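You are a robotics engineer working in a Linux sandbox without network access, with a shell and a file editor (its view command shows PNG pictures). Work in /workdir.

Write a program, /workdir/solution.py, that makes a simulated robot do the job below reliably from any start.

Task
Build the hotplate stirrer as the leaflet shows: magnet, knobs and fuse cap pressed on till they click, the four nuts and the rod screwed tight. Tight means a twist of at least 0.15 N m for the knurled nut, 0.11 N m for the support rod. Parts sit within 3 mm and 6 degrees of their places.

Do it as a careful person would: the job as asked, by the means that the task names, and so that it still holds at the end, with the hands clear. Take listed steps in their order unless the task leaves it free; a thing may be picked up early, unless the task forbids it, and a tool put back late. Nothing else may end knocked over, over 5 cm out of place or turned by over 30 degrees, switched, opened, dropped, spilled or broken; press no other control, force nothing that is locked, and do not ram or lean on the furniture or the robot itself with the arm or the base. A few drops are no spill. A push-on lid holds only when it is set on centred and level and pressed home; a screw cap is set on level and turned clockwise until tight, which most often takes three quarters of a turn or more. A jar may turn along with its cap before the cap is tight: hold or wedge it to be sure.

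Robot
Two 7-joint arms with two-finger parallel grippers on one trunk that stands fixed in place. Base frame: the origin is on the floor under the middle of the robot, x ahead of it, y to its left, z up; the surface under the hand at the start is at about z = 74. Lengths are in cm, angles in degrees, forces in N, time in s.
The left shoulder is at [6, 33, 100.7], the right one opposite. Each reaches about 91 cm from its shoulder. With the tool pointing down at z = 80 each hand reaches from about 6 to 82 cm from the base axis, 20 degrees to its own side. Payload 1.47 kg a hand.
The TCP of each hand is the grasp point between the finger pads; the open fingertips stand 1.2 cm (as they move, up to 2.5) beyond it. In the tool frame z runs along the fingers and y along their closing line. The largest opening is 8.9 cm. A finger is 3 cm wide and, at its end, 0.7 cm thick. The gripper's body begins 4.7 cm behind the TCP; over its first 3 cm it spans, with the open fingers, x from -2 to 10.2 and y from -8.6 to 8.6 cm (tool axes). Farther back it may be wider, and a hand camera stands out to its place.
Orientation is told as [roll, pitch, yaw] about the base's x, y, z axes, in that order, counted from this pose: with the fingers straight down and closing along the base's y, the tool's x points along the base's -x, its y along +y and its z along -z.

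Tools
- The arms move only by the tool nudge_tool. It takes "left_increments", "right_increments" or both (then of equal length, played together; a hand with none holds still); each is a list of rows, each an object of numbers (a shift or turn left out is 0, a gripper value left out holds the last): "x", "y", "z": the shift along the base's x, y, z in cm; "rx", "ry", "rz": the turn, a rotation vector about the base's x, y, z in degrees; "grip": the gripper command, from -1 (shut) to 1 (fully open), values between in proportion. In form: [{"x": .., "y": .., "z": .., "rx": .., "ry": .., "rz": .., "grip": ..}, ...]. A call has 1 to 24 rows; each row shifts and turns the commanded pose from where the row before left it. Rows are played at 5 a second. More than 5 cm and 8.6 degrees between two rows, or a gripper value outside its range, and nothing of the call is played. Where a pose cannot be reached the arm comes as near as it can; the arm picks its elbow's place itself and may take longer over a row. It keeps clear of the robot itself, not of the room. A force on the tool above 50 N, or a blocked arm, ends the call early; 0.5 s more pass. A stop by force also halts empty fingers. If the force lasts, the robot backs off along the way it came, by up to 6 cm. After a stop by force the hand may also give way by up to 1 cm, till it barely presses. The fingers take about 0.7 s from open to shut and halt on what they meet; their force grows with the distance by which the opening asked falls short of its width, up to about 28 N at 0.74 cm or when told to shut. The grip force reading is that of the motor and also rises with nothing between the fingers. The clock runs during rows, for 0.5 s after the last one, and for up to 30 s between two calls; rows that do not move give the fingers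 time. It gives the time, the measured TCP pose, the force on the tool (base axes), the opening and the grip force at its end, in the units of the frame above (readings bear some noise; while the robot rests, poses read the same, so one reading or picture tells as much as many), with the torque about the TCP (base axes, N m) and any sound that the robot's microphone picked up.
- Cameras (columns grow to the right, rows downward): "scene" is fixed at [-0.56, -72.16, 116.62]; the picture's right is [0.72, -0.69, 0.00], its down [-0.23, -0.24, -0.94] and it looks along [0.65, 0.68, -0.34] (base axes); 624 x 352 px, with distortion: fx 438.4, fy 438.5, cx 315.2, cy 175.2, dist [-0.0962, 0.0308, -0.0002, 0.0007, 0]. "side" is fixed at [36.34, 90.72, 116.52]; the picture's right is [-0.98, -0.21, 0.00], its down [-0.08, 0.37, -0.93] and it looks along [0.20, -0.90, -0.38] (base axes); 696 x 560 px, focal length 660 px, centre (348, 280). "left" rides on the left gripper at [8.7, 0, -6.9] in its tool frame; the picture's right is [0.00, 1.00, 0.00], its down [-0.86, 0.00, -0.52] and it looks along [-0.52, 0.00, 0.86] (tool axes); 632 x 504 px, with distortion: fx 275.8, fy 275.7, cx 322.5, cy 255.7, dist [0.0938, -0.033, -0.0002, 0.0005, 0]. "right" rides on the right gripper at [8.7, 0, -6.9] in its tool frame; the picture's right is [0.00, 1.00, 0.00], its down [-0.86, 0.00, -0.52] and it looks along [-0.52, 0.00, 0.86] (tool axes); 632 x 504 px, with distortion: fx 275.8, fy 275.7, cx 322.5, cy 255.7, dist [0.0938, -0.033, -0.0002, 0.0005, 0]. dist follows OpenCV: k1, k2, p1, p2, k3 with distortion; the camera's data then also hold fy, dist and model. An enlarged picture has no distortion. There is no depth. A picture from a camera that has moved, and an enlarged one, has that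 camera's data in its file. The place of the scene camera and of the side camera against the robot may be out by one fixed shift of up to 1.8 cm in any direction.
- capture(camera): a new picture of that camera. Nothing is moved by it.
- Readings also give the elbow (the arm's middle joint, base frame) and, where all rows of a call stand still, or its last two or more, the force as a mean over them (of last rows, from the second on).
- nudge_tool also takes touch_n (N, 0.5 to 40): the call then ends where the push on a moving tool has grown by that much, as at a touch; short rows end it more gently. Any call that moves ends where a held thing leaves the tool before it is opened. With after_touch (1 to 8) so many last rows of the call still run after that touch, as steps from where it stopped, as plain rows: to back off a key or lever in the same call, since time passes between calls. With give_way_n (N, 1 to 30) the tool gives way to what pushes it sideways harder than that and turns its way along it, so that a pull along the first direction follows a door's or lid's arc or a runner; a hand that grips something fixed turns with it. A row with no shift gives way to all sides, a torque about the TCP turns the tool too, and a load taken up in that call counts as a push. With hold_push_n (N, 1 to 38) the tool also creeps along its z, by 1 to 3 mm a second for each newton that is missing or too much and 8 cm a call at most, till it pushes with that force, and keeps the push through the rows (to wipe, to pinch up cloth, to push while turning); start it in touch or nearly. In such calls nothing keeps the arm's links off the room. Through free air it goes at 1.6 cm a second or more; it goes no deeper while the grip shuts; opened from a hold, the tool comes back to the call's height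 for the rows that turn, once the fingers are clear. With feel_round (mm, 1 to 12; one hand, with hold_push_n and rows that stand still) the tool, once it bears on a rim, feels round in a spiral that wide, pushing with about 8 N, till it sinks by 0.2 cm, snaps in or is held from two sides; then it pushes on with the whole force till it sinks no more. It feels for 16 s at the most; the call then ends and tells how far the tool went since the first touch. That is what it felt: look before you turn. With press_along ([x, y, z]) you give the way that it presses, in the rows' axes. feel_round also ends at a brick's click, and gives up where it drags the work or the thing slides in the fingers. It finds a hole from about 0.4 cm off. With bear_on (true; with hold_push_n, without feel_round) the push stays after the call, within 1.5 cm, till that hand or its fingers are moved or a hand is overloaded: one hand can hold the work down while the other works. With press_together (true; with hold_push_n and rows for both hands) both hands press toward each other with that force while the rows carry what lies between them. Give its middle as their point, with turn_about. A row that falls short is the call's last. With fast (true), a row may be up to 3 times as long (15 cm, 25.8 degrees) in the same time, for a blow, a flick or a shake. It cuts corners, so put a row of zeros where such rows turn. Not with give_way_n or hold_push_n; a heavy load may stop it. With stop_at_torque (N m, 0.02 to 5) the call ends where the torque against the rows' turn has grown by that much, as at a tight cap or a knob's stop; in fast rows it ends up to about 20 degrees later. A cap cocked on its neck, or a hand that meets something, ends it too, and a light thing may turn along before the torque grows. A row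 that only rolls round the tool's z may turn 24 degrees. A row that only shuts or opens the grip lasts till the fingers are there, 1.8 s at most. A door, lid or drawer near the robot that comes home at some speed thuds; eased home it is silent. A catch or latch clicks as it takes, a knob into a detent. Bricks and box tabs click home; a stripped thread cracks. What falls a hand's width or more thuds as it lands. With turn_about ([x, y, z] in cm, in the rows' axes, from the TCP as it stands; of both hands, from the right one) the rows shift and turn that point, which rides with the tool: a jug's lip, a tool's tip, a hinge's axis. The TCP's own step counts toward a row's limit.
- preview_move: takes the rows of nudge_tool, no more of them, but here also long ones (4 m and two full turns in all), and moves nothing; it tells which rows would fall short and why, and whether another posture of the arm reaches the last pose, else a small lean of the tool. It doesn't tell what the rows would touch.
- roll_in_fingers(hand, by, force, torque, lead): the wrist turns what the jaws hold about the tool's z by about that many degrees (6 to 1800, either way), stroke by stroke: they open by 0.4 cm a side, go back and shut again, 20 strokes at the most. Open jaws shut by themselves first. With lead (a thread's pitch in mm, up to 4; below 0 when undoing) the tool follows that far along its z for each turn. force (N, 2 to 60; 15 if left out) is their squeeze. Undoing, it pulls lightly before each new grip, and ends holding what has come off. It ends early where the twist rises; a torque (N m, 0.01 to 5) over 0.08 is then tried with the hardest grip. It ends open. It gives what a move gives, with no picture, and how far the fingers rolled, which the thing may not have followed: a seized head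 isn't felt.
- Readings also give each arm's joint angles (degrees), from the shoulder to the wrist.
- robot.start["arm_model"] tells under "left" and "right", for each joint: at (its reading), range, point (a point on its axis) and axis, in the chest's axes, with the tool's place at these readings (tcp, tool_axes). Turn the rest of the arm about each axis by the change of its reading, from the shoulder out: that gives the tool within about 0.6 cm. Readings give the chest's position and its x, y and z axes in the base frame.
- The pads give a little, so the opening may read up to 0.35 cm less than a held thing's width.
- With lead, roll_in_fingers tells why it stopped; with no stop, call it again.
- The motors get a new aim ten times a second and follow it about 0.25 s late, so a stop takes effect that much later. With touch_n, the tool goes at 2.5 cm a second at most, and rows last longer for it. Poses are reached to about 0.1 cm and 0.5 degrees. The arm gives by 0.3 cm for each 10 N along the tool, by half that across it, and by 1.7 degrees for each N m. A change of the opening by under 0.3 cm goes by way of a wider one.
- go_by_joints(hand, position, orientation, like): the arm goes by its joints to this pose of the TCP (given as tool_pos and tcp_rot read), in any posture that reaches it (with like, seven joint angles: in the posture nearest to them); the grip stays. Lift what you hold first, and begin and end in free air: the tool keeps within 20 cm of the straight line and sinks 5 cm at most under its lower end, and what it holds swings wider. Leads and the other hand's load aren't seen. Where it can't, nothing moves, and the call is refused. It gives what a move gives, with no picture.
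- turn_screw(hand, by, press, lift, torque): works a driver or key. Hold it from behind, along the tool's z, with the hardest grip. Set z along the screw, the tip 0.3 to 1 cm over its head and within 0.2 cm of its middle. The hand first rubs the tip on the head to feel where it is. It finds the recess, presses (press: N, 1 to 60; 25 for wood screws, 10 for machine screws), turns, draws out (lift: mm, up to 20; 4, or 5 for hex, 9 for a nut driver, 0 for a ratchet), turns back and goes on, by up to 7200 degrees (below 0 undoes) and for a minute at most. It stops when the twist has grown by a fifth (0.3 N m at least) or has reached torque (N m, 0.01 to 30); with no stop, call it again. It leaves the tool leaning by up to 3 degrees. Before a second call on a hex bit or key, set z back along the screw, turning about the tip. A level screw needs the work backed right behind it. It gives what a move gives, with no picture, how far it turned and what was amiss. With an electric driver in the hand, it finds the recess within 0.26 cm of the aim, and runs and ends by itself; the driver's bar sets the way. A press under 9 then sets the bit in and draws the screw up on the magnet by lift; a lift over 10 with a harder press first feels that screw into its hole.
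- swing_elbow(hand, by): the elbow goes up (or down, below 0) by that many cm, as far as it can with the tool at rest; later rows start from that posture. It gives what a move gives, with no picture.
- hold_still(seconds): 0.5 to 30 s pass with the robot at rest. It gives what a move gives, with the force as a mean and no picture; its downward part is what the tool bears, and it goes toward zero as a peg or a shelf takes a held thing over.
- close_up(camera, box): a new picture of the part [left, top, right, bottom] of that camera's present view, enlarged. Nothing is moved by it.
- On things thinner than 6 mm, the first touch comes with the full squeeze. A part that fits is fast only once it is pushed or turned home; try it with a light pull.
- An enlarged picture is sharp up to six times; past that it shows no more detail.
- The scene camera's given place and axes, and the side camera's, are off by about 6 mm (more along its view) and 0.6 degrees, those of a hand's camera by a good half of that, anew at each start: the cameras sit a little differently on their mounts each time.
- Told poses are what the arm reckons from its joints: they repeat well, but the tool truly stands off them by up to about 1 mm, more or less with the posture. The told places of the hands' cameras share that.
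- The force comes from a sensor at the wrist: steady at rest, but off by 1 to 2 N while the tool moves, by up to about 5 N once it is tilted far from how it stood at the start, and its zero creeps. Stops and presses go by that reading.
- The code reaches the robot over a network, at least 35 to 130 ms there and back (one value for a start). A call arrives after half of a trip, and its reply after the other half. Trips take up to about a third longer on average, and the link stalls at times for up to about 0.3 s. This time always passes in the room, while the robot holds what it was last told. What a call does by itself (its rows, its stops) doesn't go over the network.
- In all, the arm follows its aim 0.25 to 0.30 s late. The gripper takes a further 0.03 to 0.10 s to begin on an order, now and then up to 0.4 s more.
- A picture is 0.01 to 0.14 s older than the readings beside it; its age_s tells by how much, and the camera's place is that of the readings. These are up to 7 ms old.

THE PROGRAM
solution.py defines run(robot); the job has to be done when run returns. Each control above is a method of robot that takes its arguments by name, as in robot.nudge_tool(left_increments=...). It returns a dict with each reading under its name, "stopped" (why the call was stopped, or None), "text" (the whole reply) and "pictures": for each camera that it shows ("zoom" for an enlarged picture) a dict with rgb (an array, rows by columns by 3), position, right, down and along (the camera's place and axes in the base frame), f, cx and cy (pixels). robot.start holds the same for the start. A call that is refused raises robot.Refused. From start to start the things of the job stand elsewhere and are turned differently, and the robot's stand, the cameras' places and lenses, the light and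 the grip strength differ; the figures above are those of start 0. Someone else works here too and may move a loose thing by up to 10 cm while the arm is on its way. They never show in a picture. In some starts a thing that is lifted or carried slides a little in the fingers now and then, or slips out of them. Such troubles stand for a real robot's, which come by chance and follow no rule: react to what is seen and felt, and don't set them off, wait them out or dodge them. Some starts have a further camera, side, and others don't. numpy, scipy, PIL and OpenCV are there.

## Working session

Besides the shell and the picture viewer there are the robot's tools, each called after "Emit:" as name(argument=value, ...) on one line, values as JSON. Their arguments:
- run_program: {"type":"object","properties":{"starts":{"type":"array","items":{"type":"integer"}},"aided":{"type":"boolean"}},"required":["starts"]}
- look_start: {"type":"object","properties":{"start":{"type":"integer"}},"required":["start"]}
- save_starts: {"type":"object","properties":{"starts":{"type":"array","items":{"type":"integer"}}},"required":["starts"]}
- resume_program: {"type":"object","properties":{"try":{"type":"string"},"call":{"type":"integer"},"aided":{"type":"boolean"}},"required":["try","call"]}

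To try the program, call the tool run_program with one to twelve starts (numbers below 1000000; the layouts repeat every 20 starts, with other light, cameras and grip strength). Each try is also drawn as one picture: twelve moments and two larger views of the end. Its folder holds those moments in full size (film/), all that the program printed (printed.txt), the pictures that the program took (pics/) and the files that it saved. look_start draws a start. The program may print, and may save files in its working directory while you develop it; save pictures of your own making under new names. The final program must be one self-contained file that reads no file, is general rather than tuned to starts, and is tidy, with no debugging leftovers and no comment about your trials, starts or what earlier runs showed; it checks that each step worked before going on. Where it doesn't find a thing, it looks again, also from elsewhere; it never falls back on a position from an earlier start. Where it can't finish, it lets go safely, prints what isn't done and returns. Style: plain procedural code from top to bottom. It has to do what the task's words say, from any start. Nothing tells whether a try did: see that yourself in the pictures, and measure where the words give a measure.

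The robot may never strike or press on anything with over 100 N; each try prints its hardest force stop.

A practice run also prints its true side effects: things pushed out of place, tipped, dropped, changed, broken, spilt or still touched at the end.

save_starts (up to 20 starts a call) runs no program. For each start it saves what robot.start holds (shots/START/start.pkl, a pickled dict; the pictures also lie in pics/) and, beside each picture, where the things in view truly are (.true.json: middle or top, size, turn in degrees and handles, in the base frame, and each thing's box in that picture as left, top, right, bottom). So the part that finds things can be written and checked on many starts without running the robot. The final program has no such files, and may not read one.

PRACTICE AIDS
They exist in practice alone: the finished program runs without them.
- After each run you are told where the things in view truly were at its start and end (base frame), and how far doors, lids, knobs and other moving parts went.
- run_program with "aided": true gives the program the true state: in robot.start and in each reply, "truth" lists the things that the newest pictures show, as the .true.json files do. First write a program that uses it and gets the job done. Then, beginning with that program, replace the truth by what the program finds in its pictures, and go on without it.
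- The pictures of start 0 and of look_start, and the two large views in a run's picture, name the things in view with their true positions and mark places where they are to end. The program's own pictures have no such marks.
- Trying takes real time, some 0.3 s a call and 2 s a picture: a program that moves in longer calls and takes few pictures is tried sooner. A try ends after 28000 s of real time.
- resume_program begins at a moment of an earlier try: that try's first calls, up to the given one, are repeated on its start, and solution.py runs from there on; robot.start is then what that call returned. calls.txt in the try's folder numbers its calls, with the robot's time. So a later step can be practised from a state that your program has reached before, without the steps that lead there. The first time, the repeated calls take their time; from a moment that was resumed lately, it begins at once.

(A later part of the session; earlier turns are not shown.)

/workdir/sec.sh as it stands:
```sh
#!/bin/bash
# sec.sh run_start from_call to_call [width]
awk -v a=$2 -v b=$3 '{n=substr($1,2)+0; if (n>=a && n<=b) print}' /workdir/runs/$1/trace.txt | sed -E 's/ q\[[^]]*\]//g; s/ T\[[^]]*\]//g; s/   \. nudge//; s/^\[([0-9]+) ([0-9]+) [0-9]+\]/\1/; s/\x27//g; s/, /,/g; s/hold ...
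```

```bash
cd /workdir; cat src/80_top.py
```

```text
# ---------------------------------------------------------------- the top plate, which is carried between both hands

SQUEEZE = 16
HOLD_HEIGHT = 1.35
CLEARANCE = 1.0


def side_hold(job, hand, stations, things):
    """The cost and the tool's pose, in the plate's frame, of the best way for the shut fingers to bear on their side."""
    side, points, options = SIDE[hand], hand_points(0), []
    for forward, outward, yaw in product((0, 10, 20, 30, 40, -10, -20), (0, 8, 16, 25, 35, 45), (0, 180)):
        axes = turn([0, -forward, 0]) @ turn([-side * outward, 0, 0]) @ turn([0, 0, yaw]) @ DOWN
        hold = pose_of([0, side * 6.8, HOLD_HEIGHT] - axes @ [0, -side * np.sign(axes[1, 1]) * 0.7, tip_reach(0)], axes)
        cost = abs(forward) / 20 + abs(outward - 8) / 30
        options.append((cost + max(strain(job, hand, station @ hold, 175) for station in stations[1::2]), hold))
    for cost, hold in sorted(options, key=first):
        ends = [station @ shifted(hold, [0, side * CLEARANCE, -0.1]) for station in (stations[0], stations[-1])]
        tools = ends + [station @ hold for station in stations]
        if cost < 12 and all(spare_reach(job, hand, tool) > 1.5 and arm_room(job, hand, tool, points, things).min() > 0.25 for tool in tools):
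            return cost, hold
    return np.inf, None


def plate_way(job, start, seat, things):
    """The stations on the plate's way past the rod to above its seat, and the hands' holds, that suit the arms best."""
    hover = shifted(seat, [0, 0, 3.0])
    raised = flat_pose(start[0, 3], start[1, 3], hover[2, 3] + 0.5, heading(start[:3, 0]))
    ways = []
    for share, aside in product((1.0, 0.7), (0.0, -2.0, -4.0)):
        corners = [start, raised, shifted(hover, [share * (start[0, 3] - seat[0, 3]), aside, 0.5]), shifted(hover, [0, aside, 0.5]), hover]
        stations = [start] + [pose for a, b in zip(corners, corners[1:]) for pose in between(a, b, 1.5)]
        costs, holds = zip(*[side_hold(job, hand, stations + [seat], things) for hand in SIDE])
        ways.append((sum(costs) + 0.1 * abs(aside + 2), stations, dict(zip(SIDE, holds))))
    cost, stations, holds = min(ways, key=first)
    if np.isinf(cost):
        raise RuntimeError('the hands have no room at the top plate')
    return stations, holds


def play_both(job, rows, **options):
    """Plays up to 24 rows for each hand together. Tells whether they were stopped."""
    return bool(note(job, job['robot'].nudge_tool(**{hand + '_increments': rows[hand] for hand in SIDE}, **options))['stopped'])


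def shift_both(job, plate, outward, up, count, **options):
    """Moves both hands apart and up, in the axes of a plate's pose."""
    steps = {hand: plate[:3, :3] @ [0, side * outward, up] / count for hand, side in SIDE.items()}
    return play_both(job, {hand: [dict(zip('xyz', map(float, steps[hand])))] * count for hand in SIDE}, **options)


def fingertips(job):
    return [carry(tool_of(job, hand), [0, 0, tip_reach(0)]) for hand in SIDE]


def between_hands(job):
    """A frame that goes with both hands: midway between them, with its y toward the left one."""
    left, right = fingertips(job)
    forward = sum(axis * np.sign(axis[0]) for axis in [tool_of(job, hand)[:3, 0] for hand in SIDE])
    across, up = left - right, np.cross(forward, left - right)
    axes = np.column_stack([np.cross(across, up), across, up])
    return pose_of((left + right) / 2, axes / np.linalg.norm(axes, axis=0))


def carry_between(job, plate, hold, poses):
    """Moves the plate through some poses while the hands press on it. Tells whether it got to the last one."""
    for done in range(0, len(poses), 14):
        start, part = between_hands(job) @ hold, poses[done:done + 14]
        part = between(start, part[0], 2.0, 4.0) + part[1:]
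        rows = rows_along([pose @ pose_of([0, 0, HOLD_HEIGHT]) for pose in [start] + part])
        middle = carry(start, [0, 0, HOLD_HEIGHT]) - tool_of(job, 'right')[:3, 3]
        stopped = play_both(job, dict(left=rows, right=rows), hold_push_n=SQUEEZE, press_together=True, turn_about=middle.tolist())
        plate['pose'] = between_hands(job) @ hold
        if gap(*fingertips(job)) < job['span'] - 1.2:
            let_fall(job, plate)
            raise RuntimeError('the top plate has left the hands')
        if stopped or np.linalg.norm(plate['pose'][:3, 3] - part[-1][:3, 3]) > 1.3:
            return False
    return True


def lower_plate(job, plate, seat):
    """Measures the held plate and lowers it over the heater in shrinking circles, which find the fit and centre it."""
    views = [look(job, hand, subject=plate) for hand in SIDE]
    pose, support = fit(views, SHAPES['top'], plate['pose'], [0.5, 0.2, 0.3, 1, 3, 1], 0.5)
    if support > 0.5:
        plate['pose'] = pose
    hold = np.linalg.solve(between_hands(job), plate['pose'])
    above, level = shifted(seat, [0, 0, 1.3]), shifted(seat, [0, 0, max(1.3, plate['pose'][2, 3] - seat[2, 3])])
    carry_between(job, plate, hold, between(plate['pose'], level, 0.4, 1.5) + between(level, above, 0.5))
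    rows = np.arange(70)
    radii, heights = np.interp(rows, [3, 10, 34, 68], [0, 0.35, 0.42, 0]), np.interp(rows, [0, 5, 24, 36], [1.1, 0.7, 0.3, -0.15])
    carry_between(job, plate, hold, [shifted(seat, radii[row] * direction(26 * row) + [0, 0, heights[row]]) for row in rows])


def part_hands(job):
    """Draws the hands apart till they are clear of the plate. At first that only unbends the arms."""
    for _ in range(5):
        if gap(*fingertips(job)) < job['span'] + 0.9:
            shift_both(job, between_hands(job), 0.6, 0, 3)


def carry_top(job, plate, seat):
    """Takes the top plate between the shut fingers of both hands, and sets it over the heater."""
    start = min(like_poses('top', plate['pose']), key=lambda pose: abs(heading(pose[:3, 0])))
    for heater in things_of(job, 'heater'):
        if gap(start[:3, 3], seat[:3, 3]) > 15 and inspect(job, heater):
            seat = flat_pose(*heater['pose'][:2, 3], seat[2, 3], heading(heater['pose'][:3, 0]))
    seat = squared_up('top', start, seat)
    stations, holds = plate_way(job, start, seat, all_but(job, plate))
    take_turn(job, 'left')
    for hand, side in SIDE.items():
        job['hand'], ready = hand, start @ shifted(holds[hand], [0, side * CLEARANCE, 3.0])
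        travel(job, hand, ready, 0)
        settle(job, hand, ready)
    job['span'] = 0
    try:
        if shift_both(job, start, 0, -3.0, 10, touch_n=4):
            raise RuntimeError('the fingers met something at the top plate')
        shift_both(job, start, 0.05 - CLEARANCE, 0, 5)
        job['span'] = gap(*fingertips(job))
        carry_between(job, plate, np.linalg.solve(between_hands(job), start), [start] * 4)
        hold = np.linalg.solve(between_hands(job), start)
        if carry_between(job, plate, hold, between(start, stations[1], 0.3) + stations[2:]):
            lower_plate(job, plate, seat)
        else:
            passed = np.argmin([off_by(plate['pose'], station) for station in stations])
            carry_between(job, plate, hold, stations[passed:0:-1] + between(stations[1], start, 0.2))
    finally:
        part_hands(job)
        shift_both(job, start, 0, 6, 4)
        park(job, 'right')
        job['hand'] = 'left'
```

```bash
cd /workdir; awk '{n=substr($1,2)+0; if (n>=801 && n<=935) print}' runs/026_start164/trace.txt | sed -E 's/, /,/g; s/   \. nudge//; s/\x27//g; s/stopped in row/STOP/; s/^\[([0-9]+) ([0-9]+) [0-9]+\]/\1/' | grep -v "^[0-9]*  1  [lr] [^lr]*$" | cut -c1-260
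```

```text
802  11 {touch_n: 2.5} l [53.99,1.03,99.39] [-0.2,1.0,-78.2] F[0.3,-0.7,0.3] T[0.09,0.04,-0.01] w0.99/23 q[35,21,-1,85,0,75,136] STOP 10 (left hand): the force on the tool changed by as much as was asked; the  
803  5 {hold_push_n: 4} l [54.0,1.02,99.39] [-0.3,1.0,-78.2] F[0.11,-0.59,2.2] T[0.14,0.12,0.0] w0.99/23 q[35,21,-1,85,0,75,136]  
803 screw_down
803 free_windings (339,15) cpu 0.1
804  24 {stop_at_torque: 0.06} l [54.02,1.86,98.98] [-0.3,1.1,89.9] F[7.2,-2.9,-4.2] T[0.05,-0.02,0.04] w0.96/23 q[14,20,22,90,-7,71,-53]  
805  13 {stop_at_torque: 0.06} l [54.3,1.47,98.96] [0.0,1.1,-14.4] F[3.7,-1.7,-3.6] T[0.09,-0.13,0.0] w0.96/23 q[5,25,36,85,-14,76,-152]  
807  14  l [54.2,1.35,99.23] [-0.2,0.7,-54.0] F[-0.2,-0.8,-0.1] T[0.11,-0.01,-0.01] w1.71/0 q[38,21,-6,86,2,74,158]  
810  14 {stop_at_torque: 0.06} l [54.03,1.5,99.24] [0.3,0.1,-18.8] F[2.4,1.6,-0.3] T[0.0,-0.03,0.01] w0.99/23 q[4,23,36,87,-14,75,-156]  
812  14  l [53.87,1.36,99.23] [0.2,0.0,-54.1] F[-0.1,-0.5,0.0] T[0.07,0.0,-0.02] w1.71/0 q[38,20,-6,88,2,73,158]  
814  14 {stop_at_torque: 0.06} l [54.04,1.53,99.12] [0.2,0.0,-18.8] F[4.9,0.0,0.0] T[0.12,-0.01,0.01] w0.99/23 q[4,23,36,87,-14,74,-156]  
816  14  l [53.87,1.33,99.09] [0.1,0.1,-53.7] F[0.0,-0.7,-0.6] T[0.11,0.0,0.0] w1.71/0 q[38,20,-6,88,2,73,159]  
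818  14 {stop_at_torque: 0.06} l [54.04,1.53,98.96] [0.3,0.3,-18.8] F[2.8,1.0,0.2] T[0.07,-0.11,0.01] w0.96/23 q[4,24,36,87,-15,74,-156]  
820  14  l [53.92,1.42,98.98] [-0.1,0.2,-54.4] F[-0.2,-1.1,-0.1] T[0.17,-0.03,0.0] w1.71/0 q[38,20,-6,88,2,73,158]  
822  14 {stop_at_torque: 0.06} l [54.02,1.53,98.83] [0.3,0.0,-18.6] F[5.1,0.6,-0.2] T[0.04,0.06,0.01] w0.96/23 q[4,24,37,88,-15,74,-156]  
824  14  l [53.89,1.37,98.79] [0.1,0.1,-53.9] F[0.2,-0.5,0.0] T[0.08,0.03,-0.01] w1.71/0 q[38,20,-6,88,2,72,158]  
826  14 {stop_at_torque: 0.06} l [54.05,1.5,98.66] [0.3,0.1,-18.7] F[4.4,0.4,-0.1] T[0.1,-0.15,0.0] w0.99/23 q[4,24,37,88,-15,74,-156]  
828  14  l [53.87,1.34,98.7] [-0.1,0.2,-54.0] F[-0.2,-0.2,-0.4] T[0.02,-0.04,-0.01] w1.71/0 q[38,20,-6,88,2,72,158]  
830  14 {stop_at_torque: 0.06} l [53.85,1.48,98.58] [0.4,0.1,9.5] F[-1.0,2.2,0.5] T[0.12,0.03,-0.07] w0.96/24 q[7,23,32,88,-13,74,-129] STOP 14 (left hand): the torque grew by the amount asked; the commanded pose is  
832  13  l [53.9,1.39,98.63] [0.5,0.2,-54.2] F[-0.1,-0.9,0.3] T[0.14,-0.02,-0.02] w1.71/0 q[38,20,-6,88,1,72,158]  
834  14 {stop_at_torque: 0.06} l [54.01,1.52,98.54] [0.4,0.1,-56.3] F[2.3,-0.7,-0.1] T[0.05,0.0,-0.05] w0.96/23 q[38,20,-5,88,2,72,156] STOP 2 (left hand): the torque grew by the amount asked; the commanded pose is n 
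838  14 {stop_at_torque: 0.06} l [54.05,1.52,98.76] [0.0,-0.1,-58.6] F[1.7,-1.1,-0.2] T[0.09,-0.05,-0.04] w0.99/22 q[37,20,-5,88,2,72,154] STOP 2 (left hand): the torque grew by the amount asked; the commanded pose is n 
842  14 {stop_at_torque: 0.06} l [54.06,1.47,98.75] [0.2,0.3,-62.0] F[2.5,-1.9,-0.5] T[0.12,-0.04,-0.04] w0.96/22 q[37,20,-5,88,1,73,150] STOP 2 (left hand): the torque grew by the amount asked; the commanded pose is n 
844 tighten_rod rod
845  6  l [53.94,1.28,98.68] [0.0,0.3,161.4] F[0.0,0.2,-0.4] T[-0.03,0.0,-0.03] w1.71/0 q[23,20,12,88,-4,72,18]  
846 helping_pose [53.99  1.62 91.3 ] z[ 0.87  0.   -0.5 ] x[-0.5   0.   -0.87] cpu 1.3
847  24  r [46.97,-13.0,98.86] [40.2,-21.9,-66.1] F[1.2,-0.6,-0.7] T[0.08,0.03,0.03] w2.99/0 q[2,-26,26,152,-41,15,-56]  
848  9  r [43.68,1.57,97.32] [0.5,-59.8,-0.4] F[1.3,-0.5,-0.5] T[0.07,0.0,0.05] w2.99/0 q[-15,-13,67,137,-78,35,-60]  
849  4  r [49.62,1.58,93.67] [-0.4,-60.1,0.3] F[0.9,-0.8,-0.7] T[0.09,-0.04,0.1] w2.99/0 q[-18,17,72,131,-102,56,-55]  
850  10 {touch_n: 5} r [54.07,1.59,91.31] [-0.4,-60.1,0.3] F[0.6,-0.8,-0.6] T[0.09,-0.05,0.09] w2.99/0 q[-12,27,64,125,-110,58,-56]  
853  20  l [53.99,1.62,100.43] [0.1,0.0,132.1] F[1.3,-3.6,-0.1] T[0.14,0.01,0.0] w0.99/23 q[20,20,16,86,-6,75,-11] r [54.06,1.55,91.31] [-0.1,-60.0,-29.9] F[2.5,-1.6,0.1] T[0.01,-0.06,0.1] w0.93/23 q[9,40,57,105,-92,91,-51]  
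854  1  l [53.99,1.66,100.44] [0.1,0.0,132.1] F[0.29,-1.1,-0.15] T[0.04,0.02,-0.02] w2.52/0 q[20,20,16,86,-6,75,-11] r [54.03,1.58,91.29] [-0.1,-60.0,-29.9] F[1.34,-1.1,-0.48] T[0.04,-0.05,0.02] w2.49/0 q[9,40,57,105,-92,91,-51]  
855  4  l [54.0,1.67,100.46] [0.0,0.0,161.7] F[-0.1,-0.6,-0.1] T[0.09,-0.01,-0.01] w2.52/0 q[23,20,12,86,-4,75,18] r [54.08,1.55,91.37] [-0.1,-60.1,0.1] F[0.7,-0.7,-0.6] T[0.08,-0.06,0.08] w2.49/0 q[-12,27,64,125,-110,58,-56]  
858  20  l [53.99,1.63,100.42] [0.0,-0.1,132.2] F[-0.5,-0.4,0.2] T[0.08,-0.04,0.05] w0.99/23 q[20,20,16,86,-6,75,-11] r [54.13,1.53,91.44] [-0.3,-60.1,-29.6] F[0.1,-5.1,0.8] T[0.07,-0.04,0.06] w0.96/22 q[9,40,57,106,-92,91,-51]  
859  1  l [53.98,1.61,100.42] [0.0,-0.1,132.0] F[-0.15,-0.39,0.05] T[0.06,-0.03,-0.01] w2.52/0 q[20,20,16,86,-6,75,-11] r [54.13,1.51,91.32] [-0.2,-60.1,-29.6] F[0.78,-0.82,-0.7] T[0.05,-0.04,0.04] w2.44/0 q[9,40,57,106,-93,91,-51]  
860  4  l [54.04,1.7,100.38] [-0.1,-0.1,162.0] F[-0.4,-0.1,0.2] T[0.02,-0.05,-0.02] w2.52/0 q[23,20,12,86,-4,75,18] r [53.99,1.69,91.29] [-0.2,-59.9,0.0] F[0.8,-0.3,-0.3] T[0.06,-0.02,0.03] w2.44/0 q[-12,27,64,125,-110,58,-56]  
863  20  l [53.97,1.61,100.39] [0.0,0.0,132.0] F[-0.1,-0.8,0.1] T[0.05,-0.06,0.03] w0.99/23 q[20,20,16,86,-6,75,-11] r [54.1,1.54,91.3] [-0.1,-60.1,-29.7] F[0.5,-2.2,0.2] T[-0.01,-0.05,0.06] w0.96/23 q[10,39,56,106,-92,90,-51]  
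864  1  l [53.97,1.61,100.39] [0.0,0.0,132.0] F[-0.08,-0.37,0.08] T[0.06,-0.01,-0.01] w2.52/0 q[20,20,16,86,-6,75,-11] r [54.06,1.59,91.28] [0.0,-60.1,-29.9] F[0.76,-0.84,-0.45] T[0.04,-0.03,-0.01] w2.44/0 q[10,39,56,105,-92,90,-51]  
865  4  l [54.02,1.67,100.39] [0.0,0.0,161.9] F[0.1,-0.7,-0.4] T[0.11,0.02,-0.01] w2.52/0 q[23,20,12,86,-4,75,18] r [54.04,1.58,91.31] [-0.2,-59.9,0.1] F[0.9,-0.6,-0.4] T[0.06,-0.01,0.04] w2.44/0 q[-12,27,64,125,-110,58,-56]  
868  20  l [54.02,1.59,100.38] [-0.1,-0.3,131.9] F[0.0,-1.0,0.1] T[-0.03,0.14,0.04] w0.99/24 q[20,20,16,85,-6,76,-11] r [54.1,1.54,91.31] [-0.1,-59.9,-29.8] F[0.2,-2.1,0.3] T[0.12,-0.07,0.04] w0.96/23 q[10,39,56,106,-92,90,-51]  
869  1  l [54.0,1.71,100.37] [-0.1,-0.3,131.9] F[0.22,-0.69,-0.2] T[0.11,0.01,-0.01] w2.52/0 q[20,20,16,86,-6,75,-11] r [54.07,1.58,91.29] [0.1,-59.9,-30.0] F[0.81,-0.79,-0.5] T[0.01,-0.06,-0.03] w2.44/0 q[10,39,56,105,-92,90,-51]  
870  4  l [54.03,1.63,100.41] [-0.1,-0.3,161.9] F[0.1,-0.8,-0.1] T[0.13,0.02,-0.02] w2.52/0 q[23,20,12,85,-4,75,18] r [53.97,1.64,91.32] [-0.4,-59.9,0.3] F[1.0,-0.3,0.1] T[0.05,0.05,0.03] w2.44/0 q[-12,26,63,125,-110,58,-56]  
873  20  l [53.97,1.62,100.41] [0.0,-0.3,132.1] F[-0.8,-1.0,0.1] T[0.1,-0.05,0.08] w0.99/23 q[20,20,16,86,-6,75,-11] r [54.07,1.55,91.31] [0.2,-60.0,-30.3] F[2.4,-1.2,0.1] T[0.1,-0.08,0.0] w0.96/22 q[10,40,56,105,-92,91,-50]  
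874  1  l [53.97,1.62,100.41] [0.0,-0.3,132.1] F[-0.37,-0.63,-0.02] T[0.09,-0.06,0.0] w2.52/0 q[20,20,16,85,-6,75,-11] r [54.06,1.55,91.3] [0.2,-60.0,-30.3] F[1.27,-0.65,-0.29] T[0.04,-0.01,-0.03] w2.44/0 q[10,40,56,105,-92,91,-50]  
875  4  l [54.03,1.71,100.44] [-0.1,-0.2,162.3] F[0.3,-0.6,0.0] T[0.11,0.03,-0.02] w2.52/0 q[23,20,12,86,-4,75,18] r [53.97,1.6,91.35] [-0.4,-60.3,0.0] F[0.6,-0.4,-0.4] T[0.05,-0.03,0.04] w2.44/0 q[-11,26,63,125,-110,58,-55]  
878  20  l [54.0,1.62,100.41] [0.1,0.0,132.3] F[-0.3,-1.4,-0.2] T[0.05,0.01,0.07] w0.99/23 q[20,20,16,86,-6,75,-11] r [54.1,1.55,91.35] [0.1,-60.1,-30.0] F[2.7,-1.1,0.0] T[0.12,-0.07,-0.03] w0.96/22 q[10,40,56,106,-92,91,-50]  
879  1  l [54.02,1.67,100.41] [0.1,0.0,131.8] F[0.29,-0.56,-0.12] T[0.07,0.06,-0.01] w2.52/0 q[20,20,16,86,-6,75,-12] r [54.01,1.59,91.27] [0.1,-60.1,-30.0] F[1.28,-0.95,-0.18] T[0.04,-0.01,-0.02] w2.44/0 q[10,40,56,106,-92,91,-50]  
880  4  l [54.03,1.68,100.39] [0.1,0.0,162.1] F[-0.1,-0.8,-0.1] T[0.12,-0.01,-0.01] w2.52/0 q[23,20,12,86,-4,75,18] r [54.03,1.61,91.26] [-0.5,-60.0,0.2] F[0.7,-0.6,-0.6] T[0.08,-0.07,0.05] w2.44/0 q[-12,27,63,125,-110,58,-56]  
882  7  r [43.68,1.62,97.33] [-0.2,-60.1,0.1] F[0.8,-0.6,-0.6] T[0.07,-0.06,0.06] w1.65/0 q[-18,-15,71,137,-76,33,-61]  
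883  22  r [56.67,-56.71,104.04] [0.1,0.1,-90.3] F[0.9,-0.6,-0.4] T[0.14,0.11,-0.04] w1.65/0 q[2,19,-33,84,10,80,-122]  
883 TROUBLE in build_in RuntimeError(the rod does not get tight)
883 recover
883 let_go
885  4  l [54.0,1.67,104.36] [0.1,0.0,161.9] F[0.4,-0.8,-0.1] T[0.12,0.07,-0.01] w3.25/0 q[23,20,12,80,-4,81,18]  
885 build_in (rod,11.31,5,5.8,7.1,4)
886  13  l [53.98,1.67,108.46] [0.0,-0.2,-113.2] F[0.4,-1.0,0.4] T[0.15,0.06,-0.02] w3.25/0 q[32,21,2,71,-1,88,100]  
888  10  l [54.01,1.6,108.3] [-0.1,-0.1,-53.1] F[0.0,-0.6,0.1] T[0.09,0.0,-0.01] w3.25/0 q[37,21,-5,71,2,88,159]  
889 inspect #90 rod [54.08  1.59 90.53] yaw 0.0 tilt 0.0 support 0.72 moved [ 0.1  -0.03  0.19] 
889 plan left cost 0.9 lean 0 drop 0.00 take [54.08  1.59 98.51] w315 put [53.92  1.41 99.13] w316 cpu 0.1
889 pick rod
890  4  l [54.1,1.58,108.28] [0.1,0.3,-78.7] F[0.0,-0.8,0.3] T[0.12,-0.01,-0.01] w3.04/0 q[35,21,-2,70,0,89,134]  
891  4  l [54.06,1.55,102.0] [-0.1,-0.2,-78.7] F[0.4,-0.3,0.2] T[0.05,0.05,-0.01] w3.04/0 q[35,19,-2,83,1,77,134]  
892  10 {touch_n: 4} l [54.05,1.56,98.51] [-0.1,-0.2,-78.2] F[0.3,-0.5,0.2] T[0.07,0.04,-0.01] w3.04/0 q[35,20,-2,88,1,72,134]  
894 screw_down
894 free_windings (339,15) cpu 0.1
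895  24 {stop_at_torque: 0.06} l [54.05,1.57,98.54] [-0.1,0.2,-98.6] F[-1.1,-0.8,0.2] T[0.11,0.0,-0.07] w0.96/23 q[33,20,0,88,0,72,115] STOP 3 (left hand): the torque grew by the amount asked; the commanded pose is n 
898  12 {stop_at_torque: 0.06} l [54.05,1.56,98.54] [-0.1,0.3,-106.0] F[0.2,-0.4,0.1] T[0.09,0.06,-0.02] w0.99/23 q[32,20,1,88,-1,72,108] STOP 2 (left hand): the torque grew by the amount asked; the commanded pose is n 
901  12 {stop_at_torque: 0.06} l [54.02,1.53,98.53] [0.0,0.3,-132.5] F[-1.2,-1.0,0.1] T[0.08,0.0,0.02] w0.99/22 q[30,20,5,88,-2,72,82] STOP 3 (left hand): the torque grew by the amount asked; the commanded pose is n 
904  11 {stop_at_torque: 0.06} l [54.09,1.61,98.52] [-0.1,0.3,-132.5] F[0.5,0.1,-0.2] T[0.05,0.01,-0.02] w0.99/23 q[29,20,5,88,-2,72,82] STOP 2 (left hand): the torque grew by the amount asked; the commanded pose is n 
907  11 {stop_at_torque: 0.06} l [54.07,1.58,98.51] [-0.1,0.3,-133.5] F[0.2,-0.5,-0.1] T[0.1,0.05,0.08] w0.99/22 q[29,20,5,88,-2,72,81] STOP 2 (left hand): the torque grew by the amount asked; the commanded pose is n 
908 tighten_rod rod
909  3  l [54.08,1.6,98.42] [-0.1,0.4,161.4] F[0.1,-0.3,-0.4] T[0.04,0.03,-0.02] w1.71/0 q[23,20,13,89,-5,71,18]  
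910 helping_pose [54.04  1.61 88.3 ] z[ 0.66 -0.56 -0.5 ] x[-0.38  0.32 -0.87] cpu 1.5
911  24  r [48.82,-8.45,114.05] [12.4,-42.9,-57.7] F[0.8,-0.9,-0.5] T[0.1,0.02,0.0] w2.96/0 q[33,-3,16,103,-44,82,-71]  
912  3  r [48.83,-8.53,114.05] [12.4,-42.9,-57.7] F[0.8,-0.8,-0.6] T[0.07,0.01,-0.02] w2.96/0 q[33,-3,16,103,-44,82,-71]  
912 ease right
913    . go_by 0 {hand: right,position: [56.8,-56.7,108.9],orientation: [0.0,0.0,-118.4]} r [56.8,-56.74,108.95] [0.0,0.1,-118.6] F[0.9,-0.7,-0.4] T[0.14,0.11,-0.04] w2.96/0 q[-25,18,0,74,0,88,-86]  
914  24  r [48.82,-8.53,113.91] [18.7,-40.8,-67.4] F[1.2,-0.7,-0.4] T[0.07,0.07,-0.06] w2.96/0 q[3,-4,44,103,-42,81,-65]  
917  6  r [48.63,-8.48,114.08] [18.7,-40.8,-67.4] F[1.1,-0.5,-0.5] T[0.05,0.04,-0.06] w1.65/0 q[3,-5,44,103,-42,81,-65]  
918  18  r [56.8,-56.74,104.0] [-0.1,0.0,-110.5] F[0.6,-0.8,-0.3] T[0.15,0.07,-0.04] w1.65/0 q[-22,17,-4,84,1,80,-95]  
918 TROUBLE in build_in RuntimeError(the right arm did not get to [46.  8. 94.])
918 recover
918 let_go
920  4  l [54.05,1.58,104.5] [0.0,-0.1,161.6] F[0.4,-0.5,-0.3] T[0.08,0.06,-0.01] w2.41/0 q[23,20,13,79,-4,82,18]  
920 build_in (rod,11.31,5,5.8,7.1,4)
921  3  l [53.98,1.52,108.28] [0.1,0.1,166.9] F[0.3,-0.5,-0.1] T[0.07,0.05,-0.01] w2.41/0 q[24,21,12,71,-4,88,23]  
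923  9  l [54.09,1.59,108.45] [0.1,-0.1,-133.4] F[0.2,-1.0,0.2] T[0.15,0.03,-0.02] w2.44/0 q[29,21,5,70,-2,88,81]  
924 inspect #91 rod [54.11  1.6  90.49] yaw 0.0 tilt 0.0 support 0.82 moved [0.07 0.   0.14] 
924 plan left cost 0.8 lean 0 drop 0.00 take [54.11  1.6  98.47] w265 put [53.92  1.41 99.13] w316 cpu 0.1
924 pick rod
926  4  l [54.12,1.6,101.93] [-0.6,0.0,-128.4] F[0.0,-0.3,-0.2] T[0.05,-0.01,-0.02] w3.04/0 q[30,20,4,82,-2,78,86]  
930  10 {touch_n: 4} l [54.12,1.54,98.58] [0.1,-0.1,-128.5] F[0.0,-0.2,-0.1] T[0.04,-0.01,-0.01] w2.99/0 q[30,20,4,88,-2,72,86]  
932 screw_down
932 free_windings (339,15) cpu 0.1
933  24 {stop_at_torque: 0.06} l [54.09,1.66,98.5] [0.0,-0.1,-129.5] F[0.3,-0.8,0.1] T[0.17,-0.01,-0.04] w0.96/23 q[29,20,4,88,-2,72,85] STOP 2 (left hand): the torque grew by the amount asked; the commanded pose is n 
```

```bash
cd /workdir; cat > tmp/t_rodtw.py <<'E'
import re,glob,sys,numpy as np
for f in sorted(glob.glob('runs/%s_*/trace.txt'%sys.argv[1])):
    L=open(f).read().split('\n')
    out=[];side=''
    for i,l in enumerate(L):
        if 'helping_pose' in l: out.append('|'+re.search(r'z\[.*?\]',l).group(0))
        if re.search(r'nudge 20  l .* r \[',l) and '/2' in l and 'press_tog' not in l:
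            T=lambda s:[float(x.split(',')[2]) for x in re.findall(r'T\[(.*?)\]',s)]
            a,b=np.array(T(l)),np.array(T(L[i+1]))
            g=re.findall(r'w[\d.]+/(\d+)',l)
            out.append('%.2f+%.2f'%tuple(a-b))
    if out: print(f[5:-10],g,' '.join(out))
E
python3 tmp/t_rodtw.py '02[3-6]'
```

```text
024_start120 ['28', '28'] |z[ 0.87  0.   -0.5 ] 0.09+0.11 0.08+0.06
024_start122 ['28', '28'] |z[ 0.85  0.15 -0.5 ] 0.07+0.12 0.04+0.05
024_start123 ['27', '26'] |z[ 0.85  0.15 -0.5 ] 0.06+0.08 0.04+0.05
024_start127 ['26', '26'] |z[ 0.6  -0.72 -0.34] 0.12+0.03 0.12+0.07
024_start128 ['28', '28'] |z[ 0.85  0.15 -0.5 ] 0.06+0.13 0.08+0.12
024_start129 ['28', '28'] |z[ 0.85  0.15 -0.5 ] -0.09+0.12 -0.07+0.09 -0.07+0.05 -0.03+0.02 -0.07+0.04 -0.08+0.05 |z[ 0.85  0.15 -0.5 ] 0.03+0.08 0.02+0.12
024_start130 ['28', '28'] |z[ 0.85 -0.15 -0.5 ] 0.01+0.20 0.03+0.09
024_start133 ['28', '28'] |z[-0.16  0.93 -0.34] 0.07+0.07 0.09+0.07
026_start161 ['28', '28'] |z[ 0.85  0.15 -0.5 ] 0.05+0.10 0.07+0.07
026_start164 ['23', '22'] |z[ 0.87  0.   -0.5 ] 0.02+0.08 0.06+0.02 0.04+0.07 0.05+0.07 0.08+0.03 0.08+-0.01 |z[ 0.66 -0.56 -0.5 ] |z[ 0.87  0.   -0.5 ] 0.05+-0.03 0.06+0.01 0.06+0.03 0.09+0.00 0.07+0.05 0.08+0.03 |z[ 0.87  0.   -0.5 ] 0.06+0.01 0.08+0.08
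026_start165 ['24', '24'] |z[ 0.85  0.15 -0.5 ] 0.12+0.09 0.09+0.11
026_start166 ['26', '26'] |z[ 0.85  0.15 -0.5 ] 0.08+0.14 0.04+0.11
026_start171 ['28', '28'] |z[ 0.85  0.15 -0.5 ] 0.06+0.06 0.10+0.05
026_start174 ['28', '28'] |z[ 0.87  0.   -0.5 ] 0.11+0.09 0.09+0.07
026_start175 ['28', '27'] |z[ 0.85  0.15 -0.5 ] 0.03+0.16 0.03+0.10
026_start176 ['28', '28'] |z[ 0.85  0.15 -0.5 ] 0.04+0.11 0.05+0.13
026_start178 ['28', '28'] |z[ 0.85  0.15 -0.5 ] 0.10+0.07 0.07+0.06
```

```bash
cd /workdir; grep -n "TROUBLE\|REFUSED" runs/026_start165/trace.txt | cut -c1-220; ./sec.sh 026_start165 524 532 230; echo; ./sec.sh 026_start165 682 722 200 | grep -v "^[0-9]*  1  "
```

```text
30:[32 87 210] TROUBLE in set_housing RuntimeError('the fingers missed the nut')
644:[528 962 2311] REFUSED go_by_joints it found no way there; nothing moved
645:[528 962 2313] REFUSED go_by_joints it found no way there; nothing moved
646:[528 962 2314] REFUSED go_by_joints it found no way there; nothing moved
823:[688 1267 3298] TROUBLE in build_in RuntimeError('the nut cannot be taken where it is')
835:[694 1298 3358] TROUBLE in build_in RuntimeError('the nut cannot be taken where it is')
524  1  r [37.45,-33.35,77.33] [0.2,0.8,178.2] F[-1.0,0.3,0.3] w3.29/0  
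525  1  r [37.43,-33.34,77.34] [0.2,0.8,178.2] F[-1.47,0.11,1.97] w2.03/24  
525 lift
526  5 {touch_n: 9} r [37.38,-33.38,79.24] [0.2,0.8,178.1] F[-0.8,0.1,0.0] w2.03/24  
526 set_down
527  6  r [43.53,-36.42,79.65] [0.0,-35.0,179.9] F[-1.2,-0.1,0.0] w2.03/24  
527 ease right
528  9  r [43.52,-36.52,104.64] [0.0,-35.0,179.9] F[-1.2,0.0,0.0] w2.03/24  
528 REFUSED go_by_joints it found no way there; nothing moved
528 REFUSED go_by_joints it found no way there; nothing moved
528 REFUSED go_by_joints it found no way there; nothing moved
529    . swing 0 {hand: right,by: 20} r [43.52,-36.44,104.56] [0.1,-35.0,179.9] F[-1.1,-0.1,-0.1] w2.03/24  
530  10  r [43.56,-36.51,79.67] [0.0,-34.9,179.9] F[-1.0,-0.3,-0.1] w2.03/24  
531  14 {touch_n: 3} r [43.56,-36.54,77.58] [0.0,-35.0,179.9] F[-1.0,0.0,0.4] w2.03/24  
531 let_go
532  1  r [43.56,-36.54,77.58] [0.0,-34.9,179.9] F[-1.06,-0.06,0.46] w2.75/0  

683  21  r [68.01,-11.94,104.02] [4.7,24.8,-150.1] F[-1.3,0.1,-0.1] w8.87/0  
684 survey plates mat(56,31) parts mat(55,-26) tray(83,57) tray(83,-53) leaflet(78,10) housing(50,3) top(65,23) rod(51,18) nut(36,2) calibrated {left: np.float32(0.9659864),right: np.float32(0.9922480
685  15  r [35.52,2.41,85.92] [0.0,0.0,-70.0] F[-1.0,0.2,0.2] w8.87/0  
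687  9  r [35.75,2.29,85.95] [0.1,-0.1,-9.8] F[-1.1,0.2,0.2] w8.87/0  
688 inspect #80 nut [35.85  2.5  74.56] yaw 0.0 tilt 0.0 support 0.96 moved [ 0.15  0.19 -0.34] 
688 plan None cpu 1.2
688 set_aside nut
688 plan None cpu 20.1
688 TROUBLE in build_in RuntimeError(the nut cannot be taken where it is)
688 recover
688 let_go
690  4  r [35.76,2.27,89.96] [0.2,-0.1,-9.9] F[-1.1,-0.2,0.2] w8.87/0  
690 build_in (nut,-2.89,-5.0,8.3,9.33,4)
691  3  r [35.78,2.51,85.44] [-0.3,0.2,-20.0] F[-1.3,0.0,0.0] w8.87/0  
693  10  r [35.99,2.5,85.52] [-0.1,-0.2,-80.2] F[-1.2,0.3,0.0] w8.87/0  
694 inspect #81 nut [35.85  2.48 74.57] yaw -60.6 tilt 0.0 support 0.97 moved [-0.02 -0.    0.07] 
694 plan None cpu 1.2
694 set_aside nut
694 plan None cpu 17.2
694 TROUBLE in build_in RuntimeError(the nut cannot be taken where it is)
694 recover
694 let_go
696  4  r [35.98,2.53,89.6] [-0.1,-0.2,-80.1] F[-1.1,-0.2,0.1] w8.87/0  
696 build_in (nut,-2.89,-5.0,8.3,9.33,4)
697  3  r [35.86,2.44,85.46] [0.2,0.0,-90.1] F[-1.0,0.0,0.1] w8.87/0  
699  10  r [32.9,-1.05,84.41] [24.8,-4.0,-31.3] F[-1.4,0.1,-0.9] w8.87/0  
700 inspect #82 nut [35.88  2.46 74.46] yaw 0.2 tilt 0.0 support 0.96 moved [ 0.01 -0.01 -0.04] 
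700 plan None cpu 1.1
700 set_aside nut
700 plan right cost 3.0 lean 0 drop 0.00 take [34.78  2.38 76.71] w46 put [ 44.55 -13.45  77.31] w57 cpu 7.1
700 pick nut
701  6  r [34.81,2.35,84.49] [0.1,-0.1,5.0] F[-1.6,-0.1,-0.1] w3.33/0  
702  3  r [34.73,2.39,80.14] [0.0,0.0,4.9] F[-1.1,0.4,-0.2] w3.33/0  
706  11 {touch_n: 4} r [34.75,2.4,76.75] [0.0,0.1,5.0] F[-1.1,0.1,0.1] w3.33/0  
707 lift
708  5 {touch_n: 9} r [34.61,2.35,78.7] [-0.1,0.3,5.0] F[-4.1,-0.3,-1.3] w2.03/24  
708 set_down
709  11  r [44.71,-13.44,86.84] [0.2,0.0,-30.2] F[-0.9,0.3,-0.4] w2.03/24  
710  4  r [44.53,-13.47,79.32] [0.2,0.0,-30.2] F[-1.0,-0.1,-0.1] w2.03/25  
711  14 {touch_n: 3} r [44.54,-13.45,77.98] [0.2,0.0,-30.2] F[-1.2,-0.1,0.0] w2.03/24 STOP 11 (right hand): the force on the tool changed by as much as was asked; the 
711 let_go
713  4  r [44.47,-13.47,81.96] [0.3,0.0,-29.6] F[-1.2,0.3,-0.2] w2.75/0  
713 build_in (nut,-2.89,-5.0,8.3,9.33,4)
714  3  r [45.55,-13.99,86.84] [-0.4,0.0,-24.6] F[-1.3,0.1,-0.4] w2.75/0  
716  9  r [45.45,-14.02,86.67] [0.2,0.1,-84.2] F[-1.3,0.2,0.0] w2.75/0  
717 inspect #83 nut [ 45.19 -13.77  75.11] yaw -0.0 tilt 0.0 support 0.96 moved [-0.31  0.23 -0.66] 
717 plan right cost 0.0 lean 0 drop 0.00 take [ 45.19 -13.77  77.31] w108 put [47.28 -2.6  85.66] w111 cpu 0.1
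717 pick nut
718  3  r [45.24,-13.67,80.86] [-0.2,-0.1,-81.9] F[-1.1,-0.1,-0.1] w3.25/0  
722  10 {touch_n: 4} r [45.25,-13.72,77.28] [0.2,0.1,-81.8] F[-1.2,0.2,0.0] w3.25/0  
```

```bash
cd /workdir; ./sec.sh 026_start179 389 500 200 | grep -v "^[0-9]*  [0-9]*  [lr] " | head -70;  ./sec.sh 026_start179 19 45 200 | grep -v "^[0-9]*  1  "
```

```text
389 seen_home #58 spacer [49.56  6.31 81.12] yaw -59.3 tilt 0.8 support 0.99 moved [-0.06 -0.06  0.17] TRUE [49.6,6.3,81.0] -22 T0
389 DONE spacer
389 build_in (spacer,-2.89,-5.0,5.95,9.33,4)
407 survey plates mat(62,30) parts mat(60,-26) tray(88,57) tray(88,-53) leaflet(84,-7) housing(52,1) top(70,21) heater(70,38) rod(55,18) nut(59,-23) nut(53,-26) nut(41,-39) nut(57,-10) calibrated {lef
423 survey plates mat(62,30) parts mat(60,-26) tray(88,57) tray(88,-53) leaflet(84,-7) housing(52,1) top(70,21) heater(70,38) rod(55,18) nut(59,-23) nut(53,-26) nut(41,-39) nut(57,-10) spacer(83,1) ca
427 inspect #59 spacer [84.58  2.79 75.72] yaw 95.3 tilt 80.3 support 0.65 moved [ 1.95  2.03 -0.08] TRUE [59.7,5.7,81.0] -159 T0
427 plan None cpu 0.1
427 set_aside spacer
427 plan None cpu 0.2
427 plan None cpu 0.0
427 TROUBLE in build_in RuntimeError(the spacer cannot be taken where it is)
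427 recover
427 let_go
429 build_in (spacer,-2.89,-5.0,5.95,9.33,4)
433 inspect #60 spacer [84.78  2.69 76.21] yaw 74.3 tilt 75.2 support 0.64 moved [ 0.21 -0.1   0.48] TRUE [59.7,5.7,81.0] -159 T0
433 plan None cpu 0.0
433 set_aside spacer
433 plan None cpu 0.4
433 plan None cpu 0.1
433 TROUBLE in build_in RuntimeError(the spacer cannot be taken where it is)
433 recover
433 let_go
435 build_in (spacer,-2.89,-5.0,5.95,9.33,4)
439 inspect #61 spacer [83.67  4.46 77.14] yaw -56.6 tilt 82.8 support 0.50 moved [-1.11  1.77  0.94] TRUE [59.7,5.7,81.0] -159 T0
457 survey plates mat(62,30) parts mat(60,-26) tray(88,57) tray(88,-53) leaflet(84,-7) housing(52,1) top(70,21) heater(70,38) rod(55,18) nut(59,-23) nut(53,-26) nut(41,-39) nut(57,-10) spacer(84,-23) 
461 inspect #62 spacer [ 86.23 -23.08  75.32] yaw -177.7 tilt 19.6 support 0.78 moved [ 2.06 -0.37 -0.48] TRUE [58.9,-4.3,81.0] 83 T0
461 plan None cpu 2.7
461 set_aside spacer
461 plan None cpu 2.9
461 TROUBLE in build_in RuntimeError(the spacer cannot be taken where it is)
461 recover
461 let_go
463 build_in (spacer,-2.89,-5.0,5.95,9.33,4)
467 inspect #63 spacer [ 85.86 -23.04  75.3 ] yaw 62.5 tilt 34.5 support 0.71 moved [-0.37  0.04 -0.02] TRUE [58.9,-4.3,81.0] 83 T0
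467 plan None cpu 0.4
467 set_aside spacer
467 plan None cpu 1.2
467 TROUBLE in build_in RuntimeError(the spacer cannot be taken where it is)
467 recover
467 let_go
469 build_in (spacer,-2.89,-5.0,5.95,9.33,4)
473 inspect #64 spacer [ 86.34 -23.81  75.66] yaw 99.8 tilt 73.5 support 0.68 moved [ 0.48 -0.77  0.36] TRUE [58.9,-4.3,81.0] 83 T0
473 plan None cpu 0.1
473 set_aside spacer
473 plan None cpu 0.3
473 plan None cpu 0.0
473 TROUBLE in build_in RuntimeError(the spacer cannot be taken where it is)
473 recover
473 let_go
475 build_in (spacer,-2.89,-5.0,5.95,9.33,4)
479 inspect #65 spacer [ 86.07 -23.8   75.38] yaw 90.0 tilt 47.0 support 0.67 moved [-0.26  0.01 -0.28] TRUE [58.9,-4.3,81.0] 83 T0
479 plan None cpu 0.1
479 set_aside spacer
479 plan None cpu 0.5
479 TROUBLE in build_in RuntimeError(the spacer cannot be taken where it is)
479 recover
479 let_go
481 build_in (spacer,-2.89,-5.0,5.95,9.33,4)
485 inspect #66 spacer [ 86.85 -22.74  75.33] yaw 35.8 tilt 65.1 support 0.00 moved [ 0.78  1.06 -0.05] TRUE [58.9,-4.3,81.0] 83 T0
500 survey plates mat(62,30) parts mat(60,-26) tray(88,57) tray(88,-53) leaflet(84,-7) housing(52,1) top(70,21) heater(70,38) rod(55,18) nut(59,-23) nut(53,-26) nut(41,-39) nut(57,-10) spacer(42,11) c
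19  10  r [58.88,2.22,96.72] [0.3,0.0,13.4] F[0.2,0.6,0.2] w8.89/0  
21  9  r [58.79,2.38,96.73] [0.0,-0.1,-46.3] F[0.2,0.2,0.3] w8.89/0  
22 inspect #1 housing [59.05  2.39 78.52] yaw -4.7 tilt 0.0 support 0.73 moved [ 0.22  0.1  -0.2 ] TRUE [59.0,2.3,78.7] -5 T0
22 housing_place [-7.  -1.5] cpu 0.8
23  8  r [42.48,5.95,86.79] [-0.2,-0.2,-33.0] F[0.0,0.1,-0.2] w8.89/0  
25  9  r [42.47,5.9,86.74] [0.0,0.2,26.7] F[-0.1,0.2,0.2] w8.89/0  
26 inspect #2 spacer [42.62  5.88 74.96] yaw 0.0 tilt 0.0 support 0.89 moved [ 0.11 -0.08 -0.84] TRUE [42.6,5.8,75.0] 129 T0
26 set_aside spacer
26 plan left cost 0.9 lean 0 drop 0.00 take [42.62  5.84 77.54] w34 put [41.5  13.5  77.54] w29 cpu 0.1
26 pick spacer
27  24  r [56.77,-56.66,104.07] [0.1,-0.1,-55.0] F[-0.1,0.2,0.1] w8.89/0  
28  21  l [42.52,5.93,80.94] [-0.1,0.1,-2.0] F[-0.1,-0.1,0.1] w2.76/0  
30  11 {touch_n: 4} l [42.69,5.86,77.52] [0.0,-0.3,-2.5] F[0.0,0.0,0.5] w2.76/0  
33 TROUBLE in set_housing RuntimeError(the fingers missed the spacer)
33 recover
33 let_go
35  4  l [42.59,5.81,81.55] [0.0,-0.1,-2.3] F[-0.3,0.0,0.1] w0.80/0  
35 set_housing
36  9  l [59.14,2.33,96.6] [-0.1,0.1,-0.1] F[-0.2,-0.2,0.1] w0.80/0  
38  10  l [59.02,2.31,96.73] [-0.1,0.1,59.8] F[-0.2,-0.2,-0.2] w0.80/0  
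39 inspect #3 housing [59.04  2.25 78.63] yaw -5.1 tilt 0.0 support 0.80 moved [-0.02 -0.07 -0.02] TRUE [59.0,2.3,78.7] -5 T0
39 housing_place [-7.  -1.5] cpu 0.9
40  8  l [42.6,5.82,86.07] [0.2,-0.3,53.9] F[-0.3,0.0,-0.2] w0.80/0  
42  10  l [42.63,5.77,85.96] [-0.1,0.2,-6.7] F[-0.7,0.1,0.2] w0.80/0  
43 inspect #4 spacer [45.02  4.22 74.62] yaw 12.8 tilt 61.8 support 0.22 moved [ 2.4  -1.62 -0.38] TRUE [41.9,11.2,75.0] 130 T0
43 plan left cost 0.3 lean 0 drop 0.00 take [53.83  2.74 79.81] w117 put [46.83  1.24 79.81] w123 cpu 0.0
43 pick housing
44  14  l [53.82,2.83,83.32] [0.2,-0.1,84.7] F[-0.3,-0.1,0.2] w3.08/0  
```

```bash
cd /workdir; ./sec.sh 026_start179 389 424 120 | head -40; cat runs/026_start179/calls.txt | sed -n 388,425p | cut -c1-80 | grep -i "close" | head -20; ls runs/026_start179/pics | wc -l; ls runs/026_start179/pics | grep png | sed -n 60,110p | tr '\n' ' '
```

```text
389 seen_home #58 spacer [49.56  6.31 81.12] yaw -59.3 tilt 0.8 support 0.99 moved [-0.06 -0.06  0.17] TRUE [49.6,6.3,81
389 DONE spacer
389 build_in (spacer,-2.89,-5.0,5.95,9.33,4)
390  23  r [56.69,-56.64,104.03] [-0.3,-0.1,-120.4] F[0.1,-0.3,0.2] w2.27/0  
391  16  l [47.95,44.06,102.11] [-0.2,-0.1,29.6] F[-0.5,0.2,-0.6] w8.89/0  
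393  12  l [76.0,32.92,100.99] [-10.4,-33.5,18.4] F[-0.6,0.0,-0.9] w8.89/0  
395  15  l [43.94,6.1,101.99] [0.2,-0.2,4.3] F[-0.3,0.2,-0.5] w8.89/0  
397  21  l [67.95,11.88,103.97] [-4.6,24.7,150.3] F[-0.9,-0.2,-0.7] w8.89/0  
399  17  l [56.74,56.74,103.94] [-0.2,-0.1,-164.6] F[-0.5,0.0,-0.9] w8.89/0  
400  14  r [47.97,-43.98,102.01] [-0.1,0.0,-29.7] F[0.0,-0.4,0.2] w8.89/0  
402  12  r [76.1,-33.01,101.0] [10.7,-33.5,-18.0] F[0.0,-0.2,0.3] w8.89/0  
404  15  r [43.91,-5.98,102.05] [-0.1,-0.2,-4.6] F[0.3,-0.2,0.3] w8.89/0  
406  21  r [67.99,-12.04,103.98] [4.4,24.6,-150.5] F[-0.1,-0.3,0.1] w8.89/0  
407 survey plates mat(62,30) parts mat(60,-26) tray(88,57) tray(88,-53) leaflet(84,-7) housing(52,1) top(70,21) heater(7
408  17  r [56.75,-56.71,103.99] [-0.1,0.0,164.8] F[0.0,-0.1,-0.2] w8.89/0  
409  24  l [36.56,26.47,103.94] [0.0,0.1,20.7] F[-0.3,0.0,-0.7] w8.89/0  
410  5  l [33.21,21.44,103.91] [0.1,-0.1,-8.2] F[-0.4,0.4,-0.8] w8.89/0  
412  9  l [55.34,21.26,104.01] [0.1,0.1,1.7] F[-0.7,-0.5,-0.4] w8.89/0  
414  5  l [55.31,21.25,104.06] [-7.1,-23.9,3.2] F[-1.0,-0.4,-0.6] w8.89/0  
416  13  l [56.76,56.74,103.94] [-0.1,0.2,54.5] F[-0.4,-0.4,-0.6] w8.89/0  
417  24  r [35.89,-28.25,103.99] [0.3,-0.1,-19.7] F[-0.4,-0.3,0.2] w8.89/0  
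418  4  r [33.27,-24.75,104.0] [0.1,-0.2,2.0] F[-0.1,0.0,-0.2] w8.89/0  
420  9  r [55.31,-24.82,104.0] [0.0,0.6,-5.3] F[-0.6,-0.5,0.0] w8.89/0  
422  5  r [55.28,-24.69,103.94] [7.0,-24.5,-7.1] F[0.2,-0.1,0.2] w8.89/0  
423 survey plates mat(62,30) parts mat(60,-26) tray(88,57) tray(88,-53) leaflet(84,-7) housing(52,1) top(70,21) heater(7
424  14  r [78.4,-1.06,85.75] [13.1,-21.5,-8.9] F[-0.1,0.4,0.0] w8.89/0  
389 680.1 s close_up
392 689.4 s close_up
394 692.6 s close_up
396 696.3 s close_up
398 701.2 s close_up
401 709.4 s close_up
403 712.5 s close_up
405 716.3 s close_up
407 721.2 s close_up
411 733.0 s close_up
413 735.5 s close_up
415 737.2 s close_up
419 747.9 s close_up
421 750.4 s close_up
423 752.1 s close_up
425 756.1 s close_up
346
235_zoom.png 242_zoom.png 245_zoom.png 247_zoom.png 259_zoom.png 261_zoom.png 272_zoom.png 273_zoom.png 286_zoom.png 288_zoom.png 290_zoom.png 304_zoom.png 305_zoom.png 317_zoom.png 321_zoom.png 323_zoom.png 333_zoom.png 334_zoom.png 345_zoom.png 349_zoom.png 351_zoom.png 361_zoom.png 362_zoom.png 371_zoom.png 375_zoom.png 377_zoom.png 387_zoom.png 388_zoom.png 401_zoom.png 404_zoom.png 406_zoom.png 420_zoom.png 421_zoom.png 433_zoom.png 436_zoom.png 438_zoom.png 441_zoom.png 443_zoom.png 446_zoom.png 448_zoom.png 450_zoom.png 452_zoom.png 457_zoom.png 459_zoom.png 461_zoom.png 465_zoom.png 467_zoom.png 469_zoom.png 471_zoom.png 473_zoom.png 477_zoom.png 
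```

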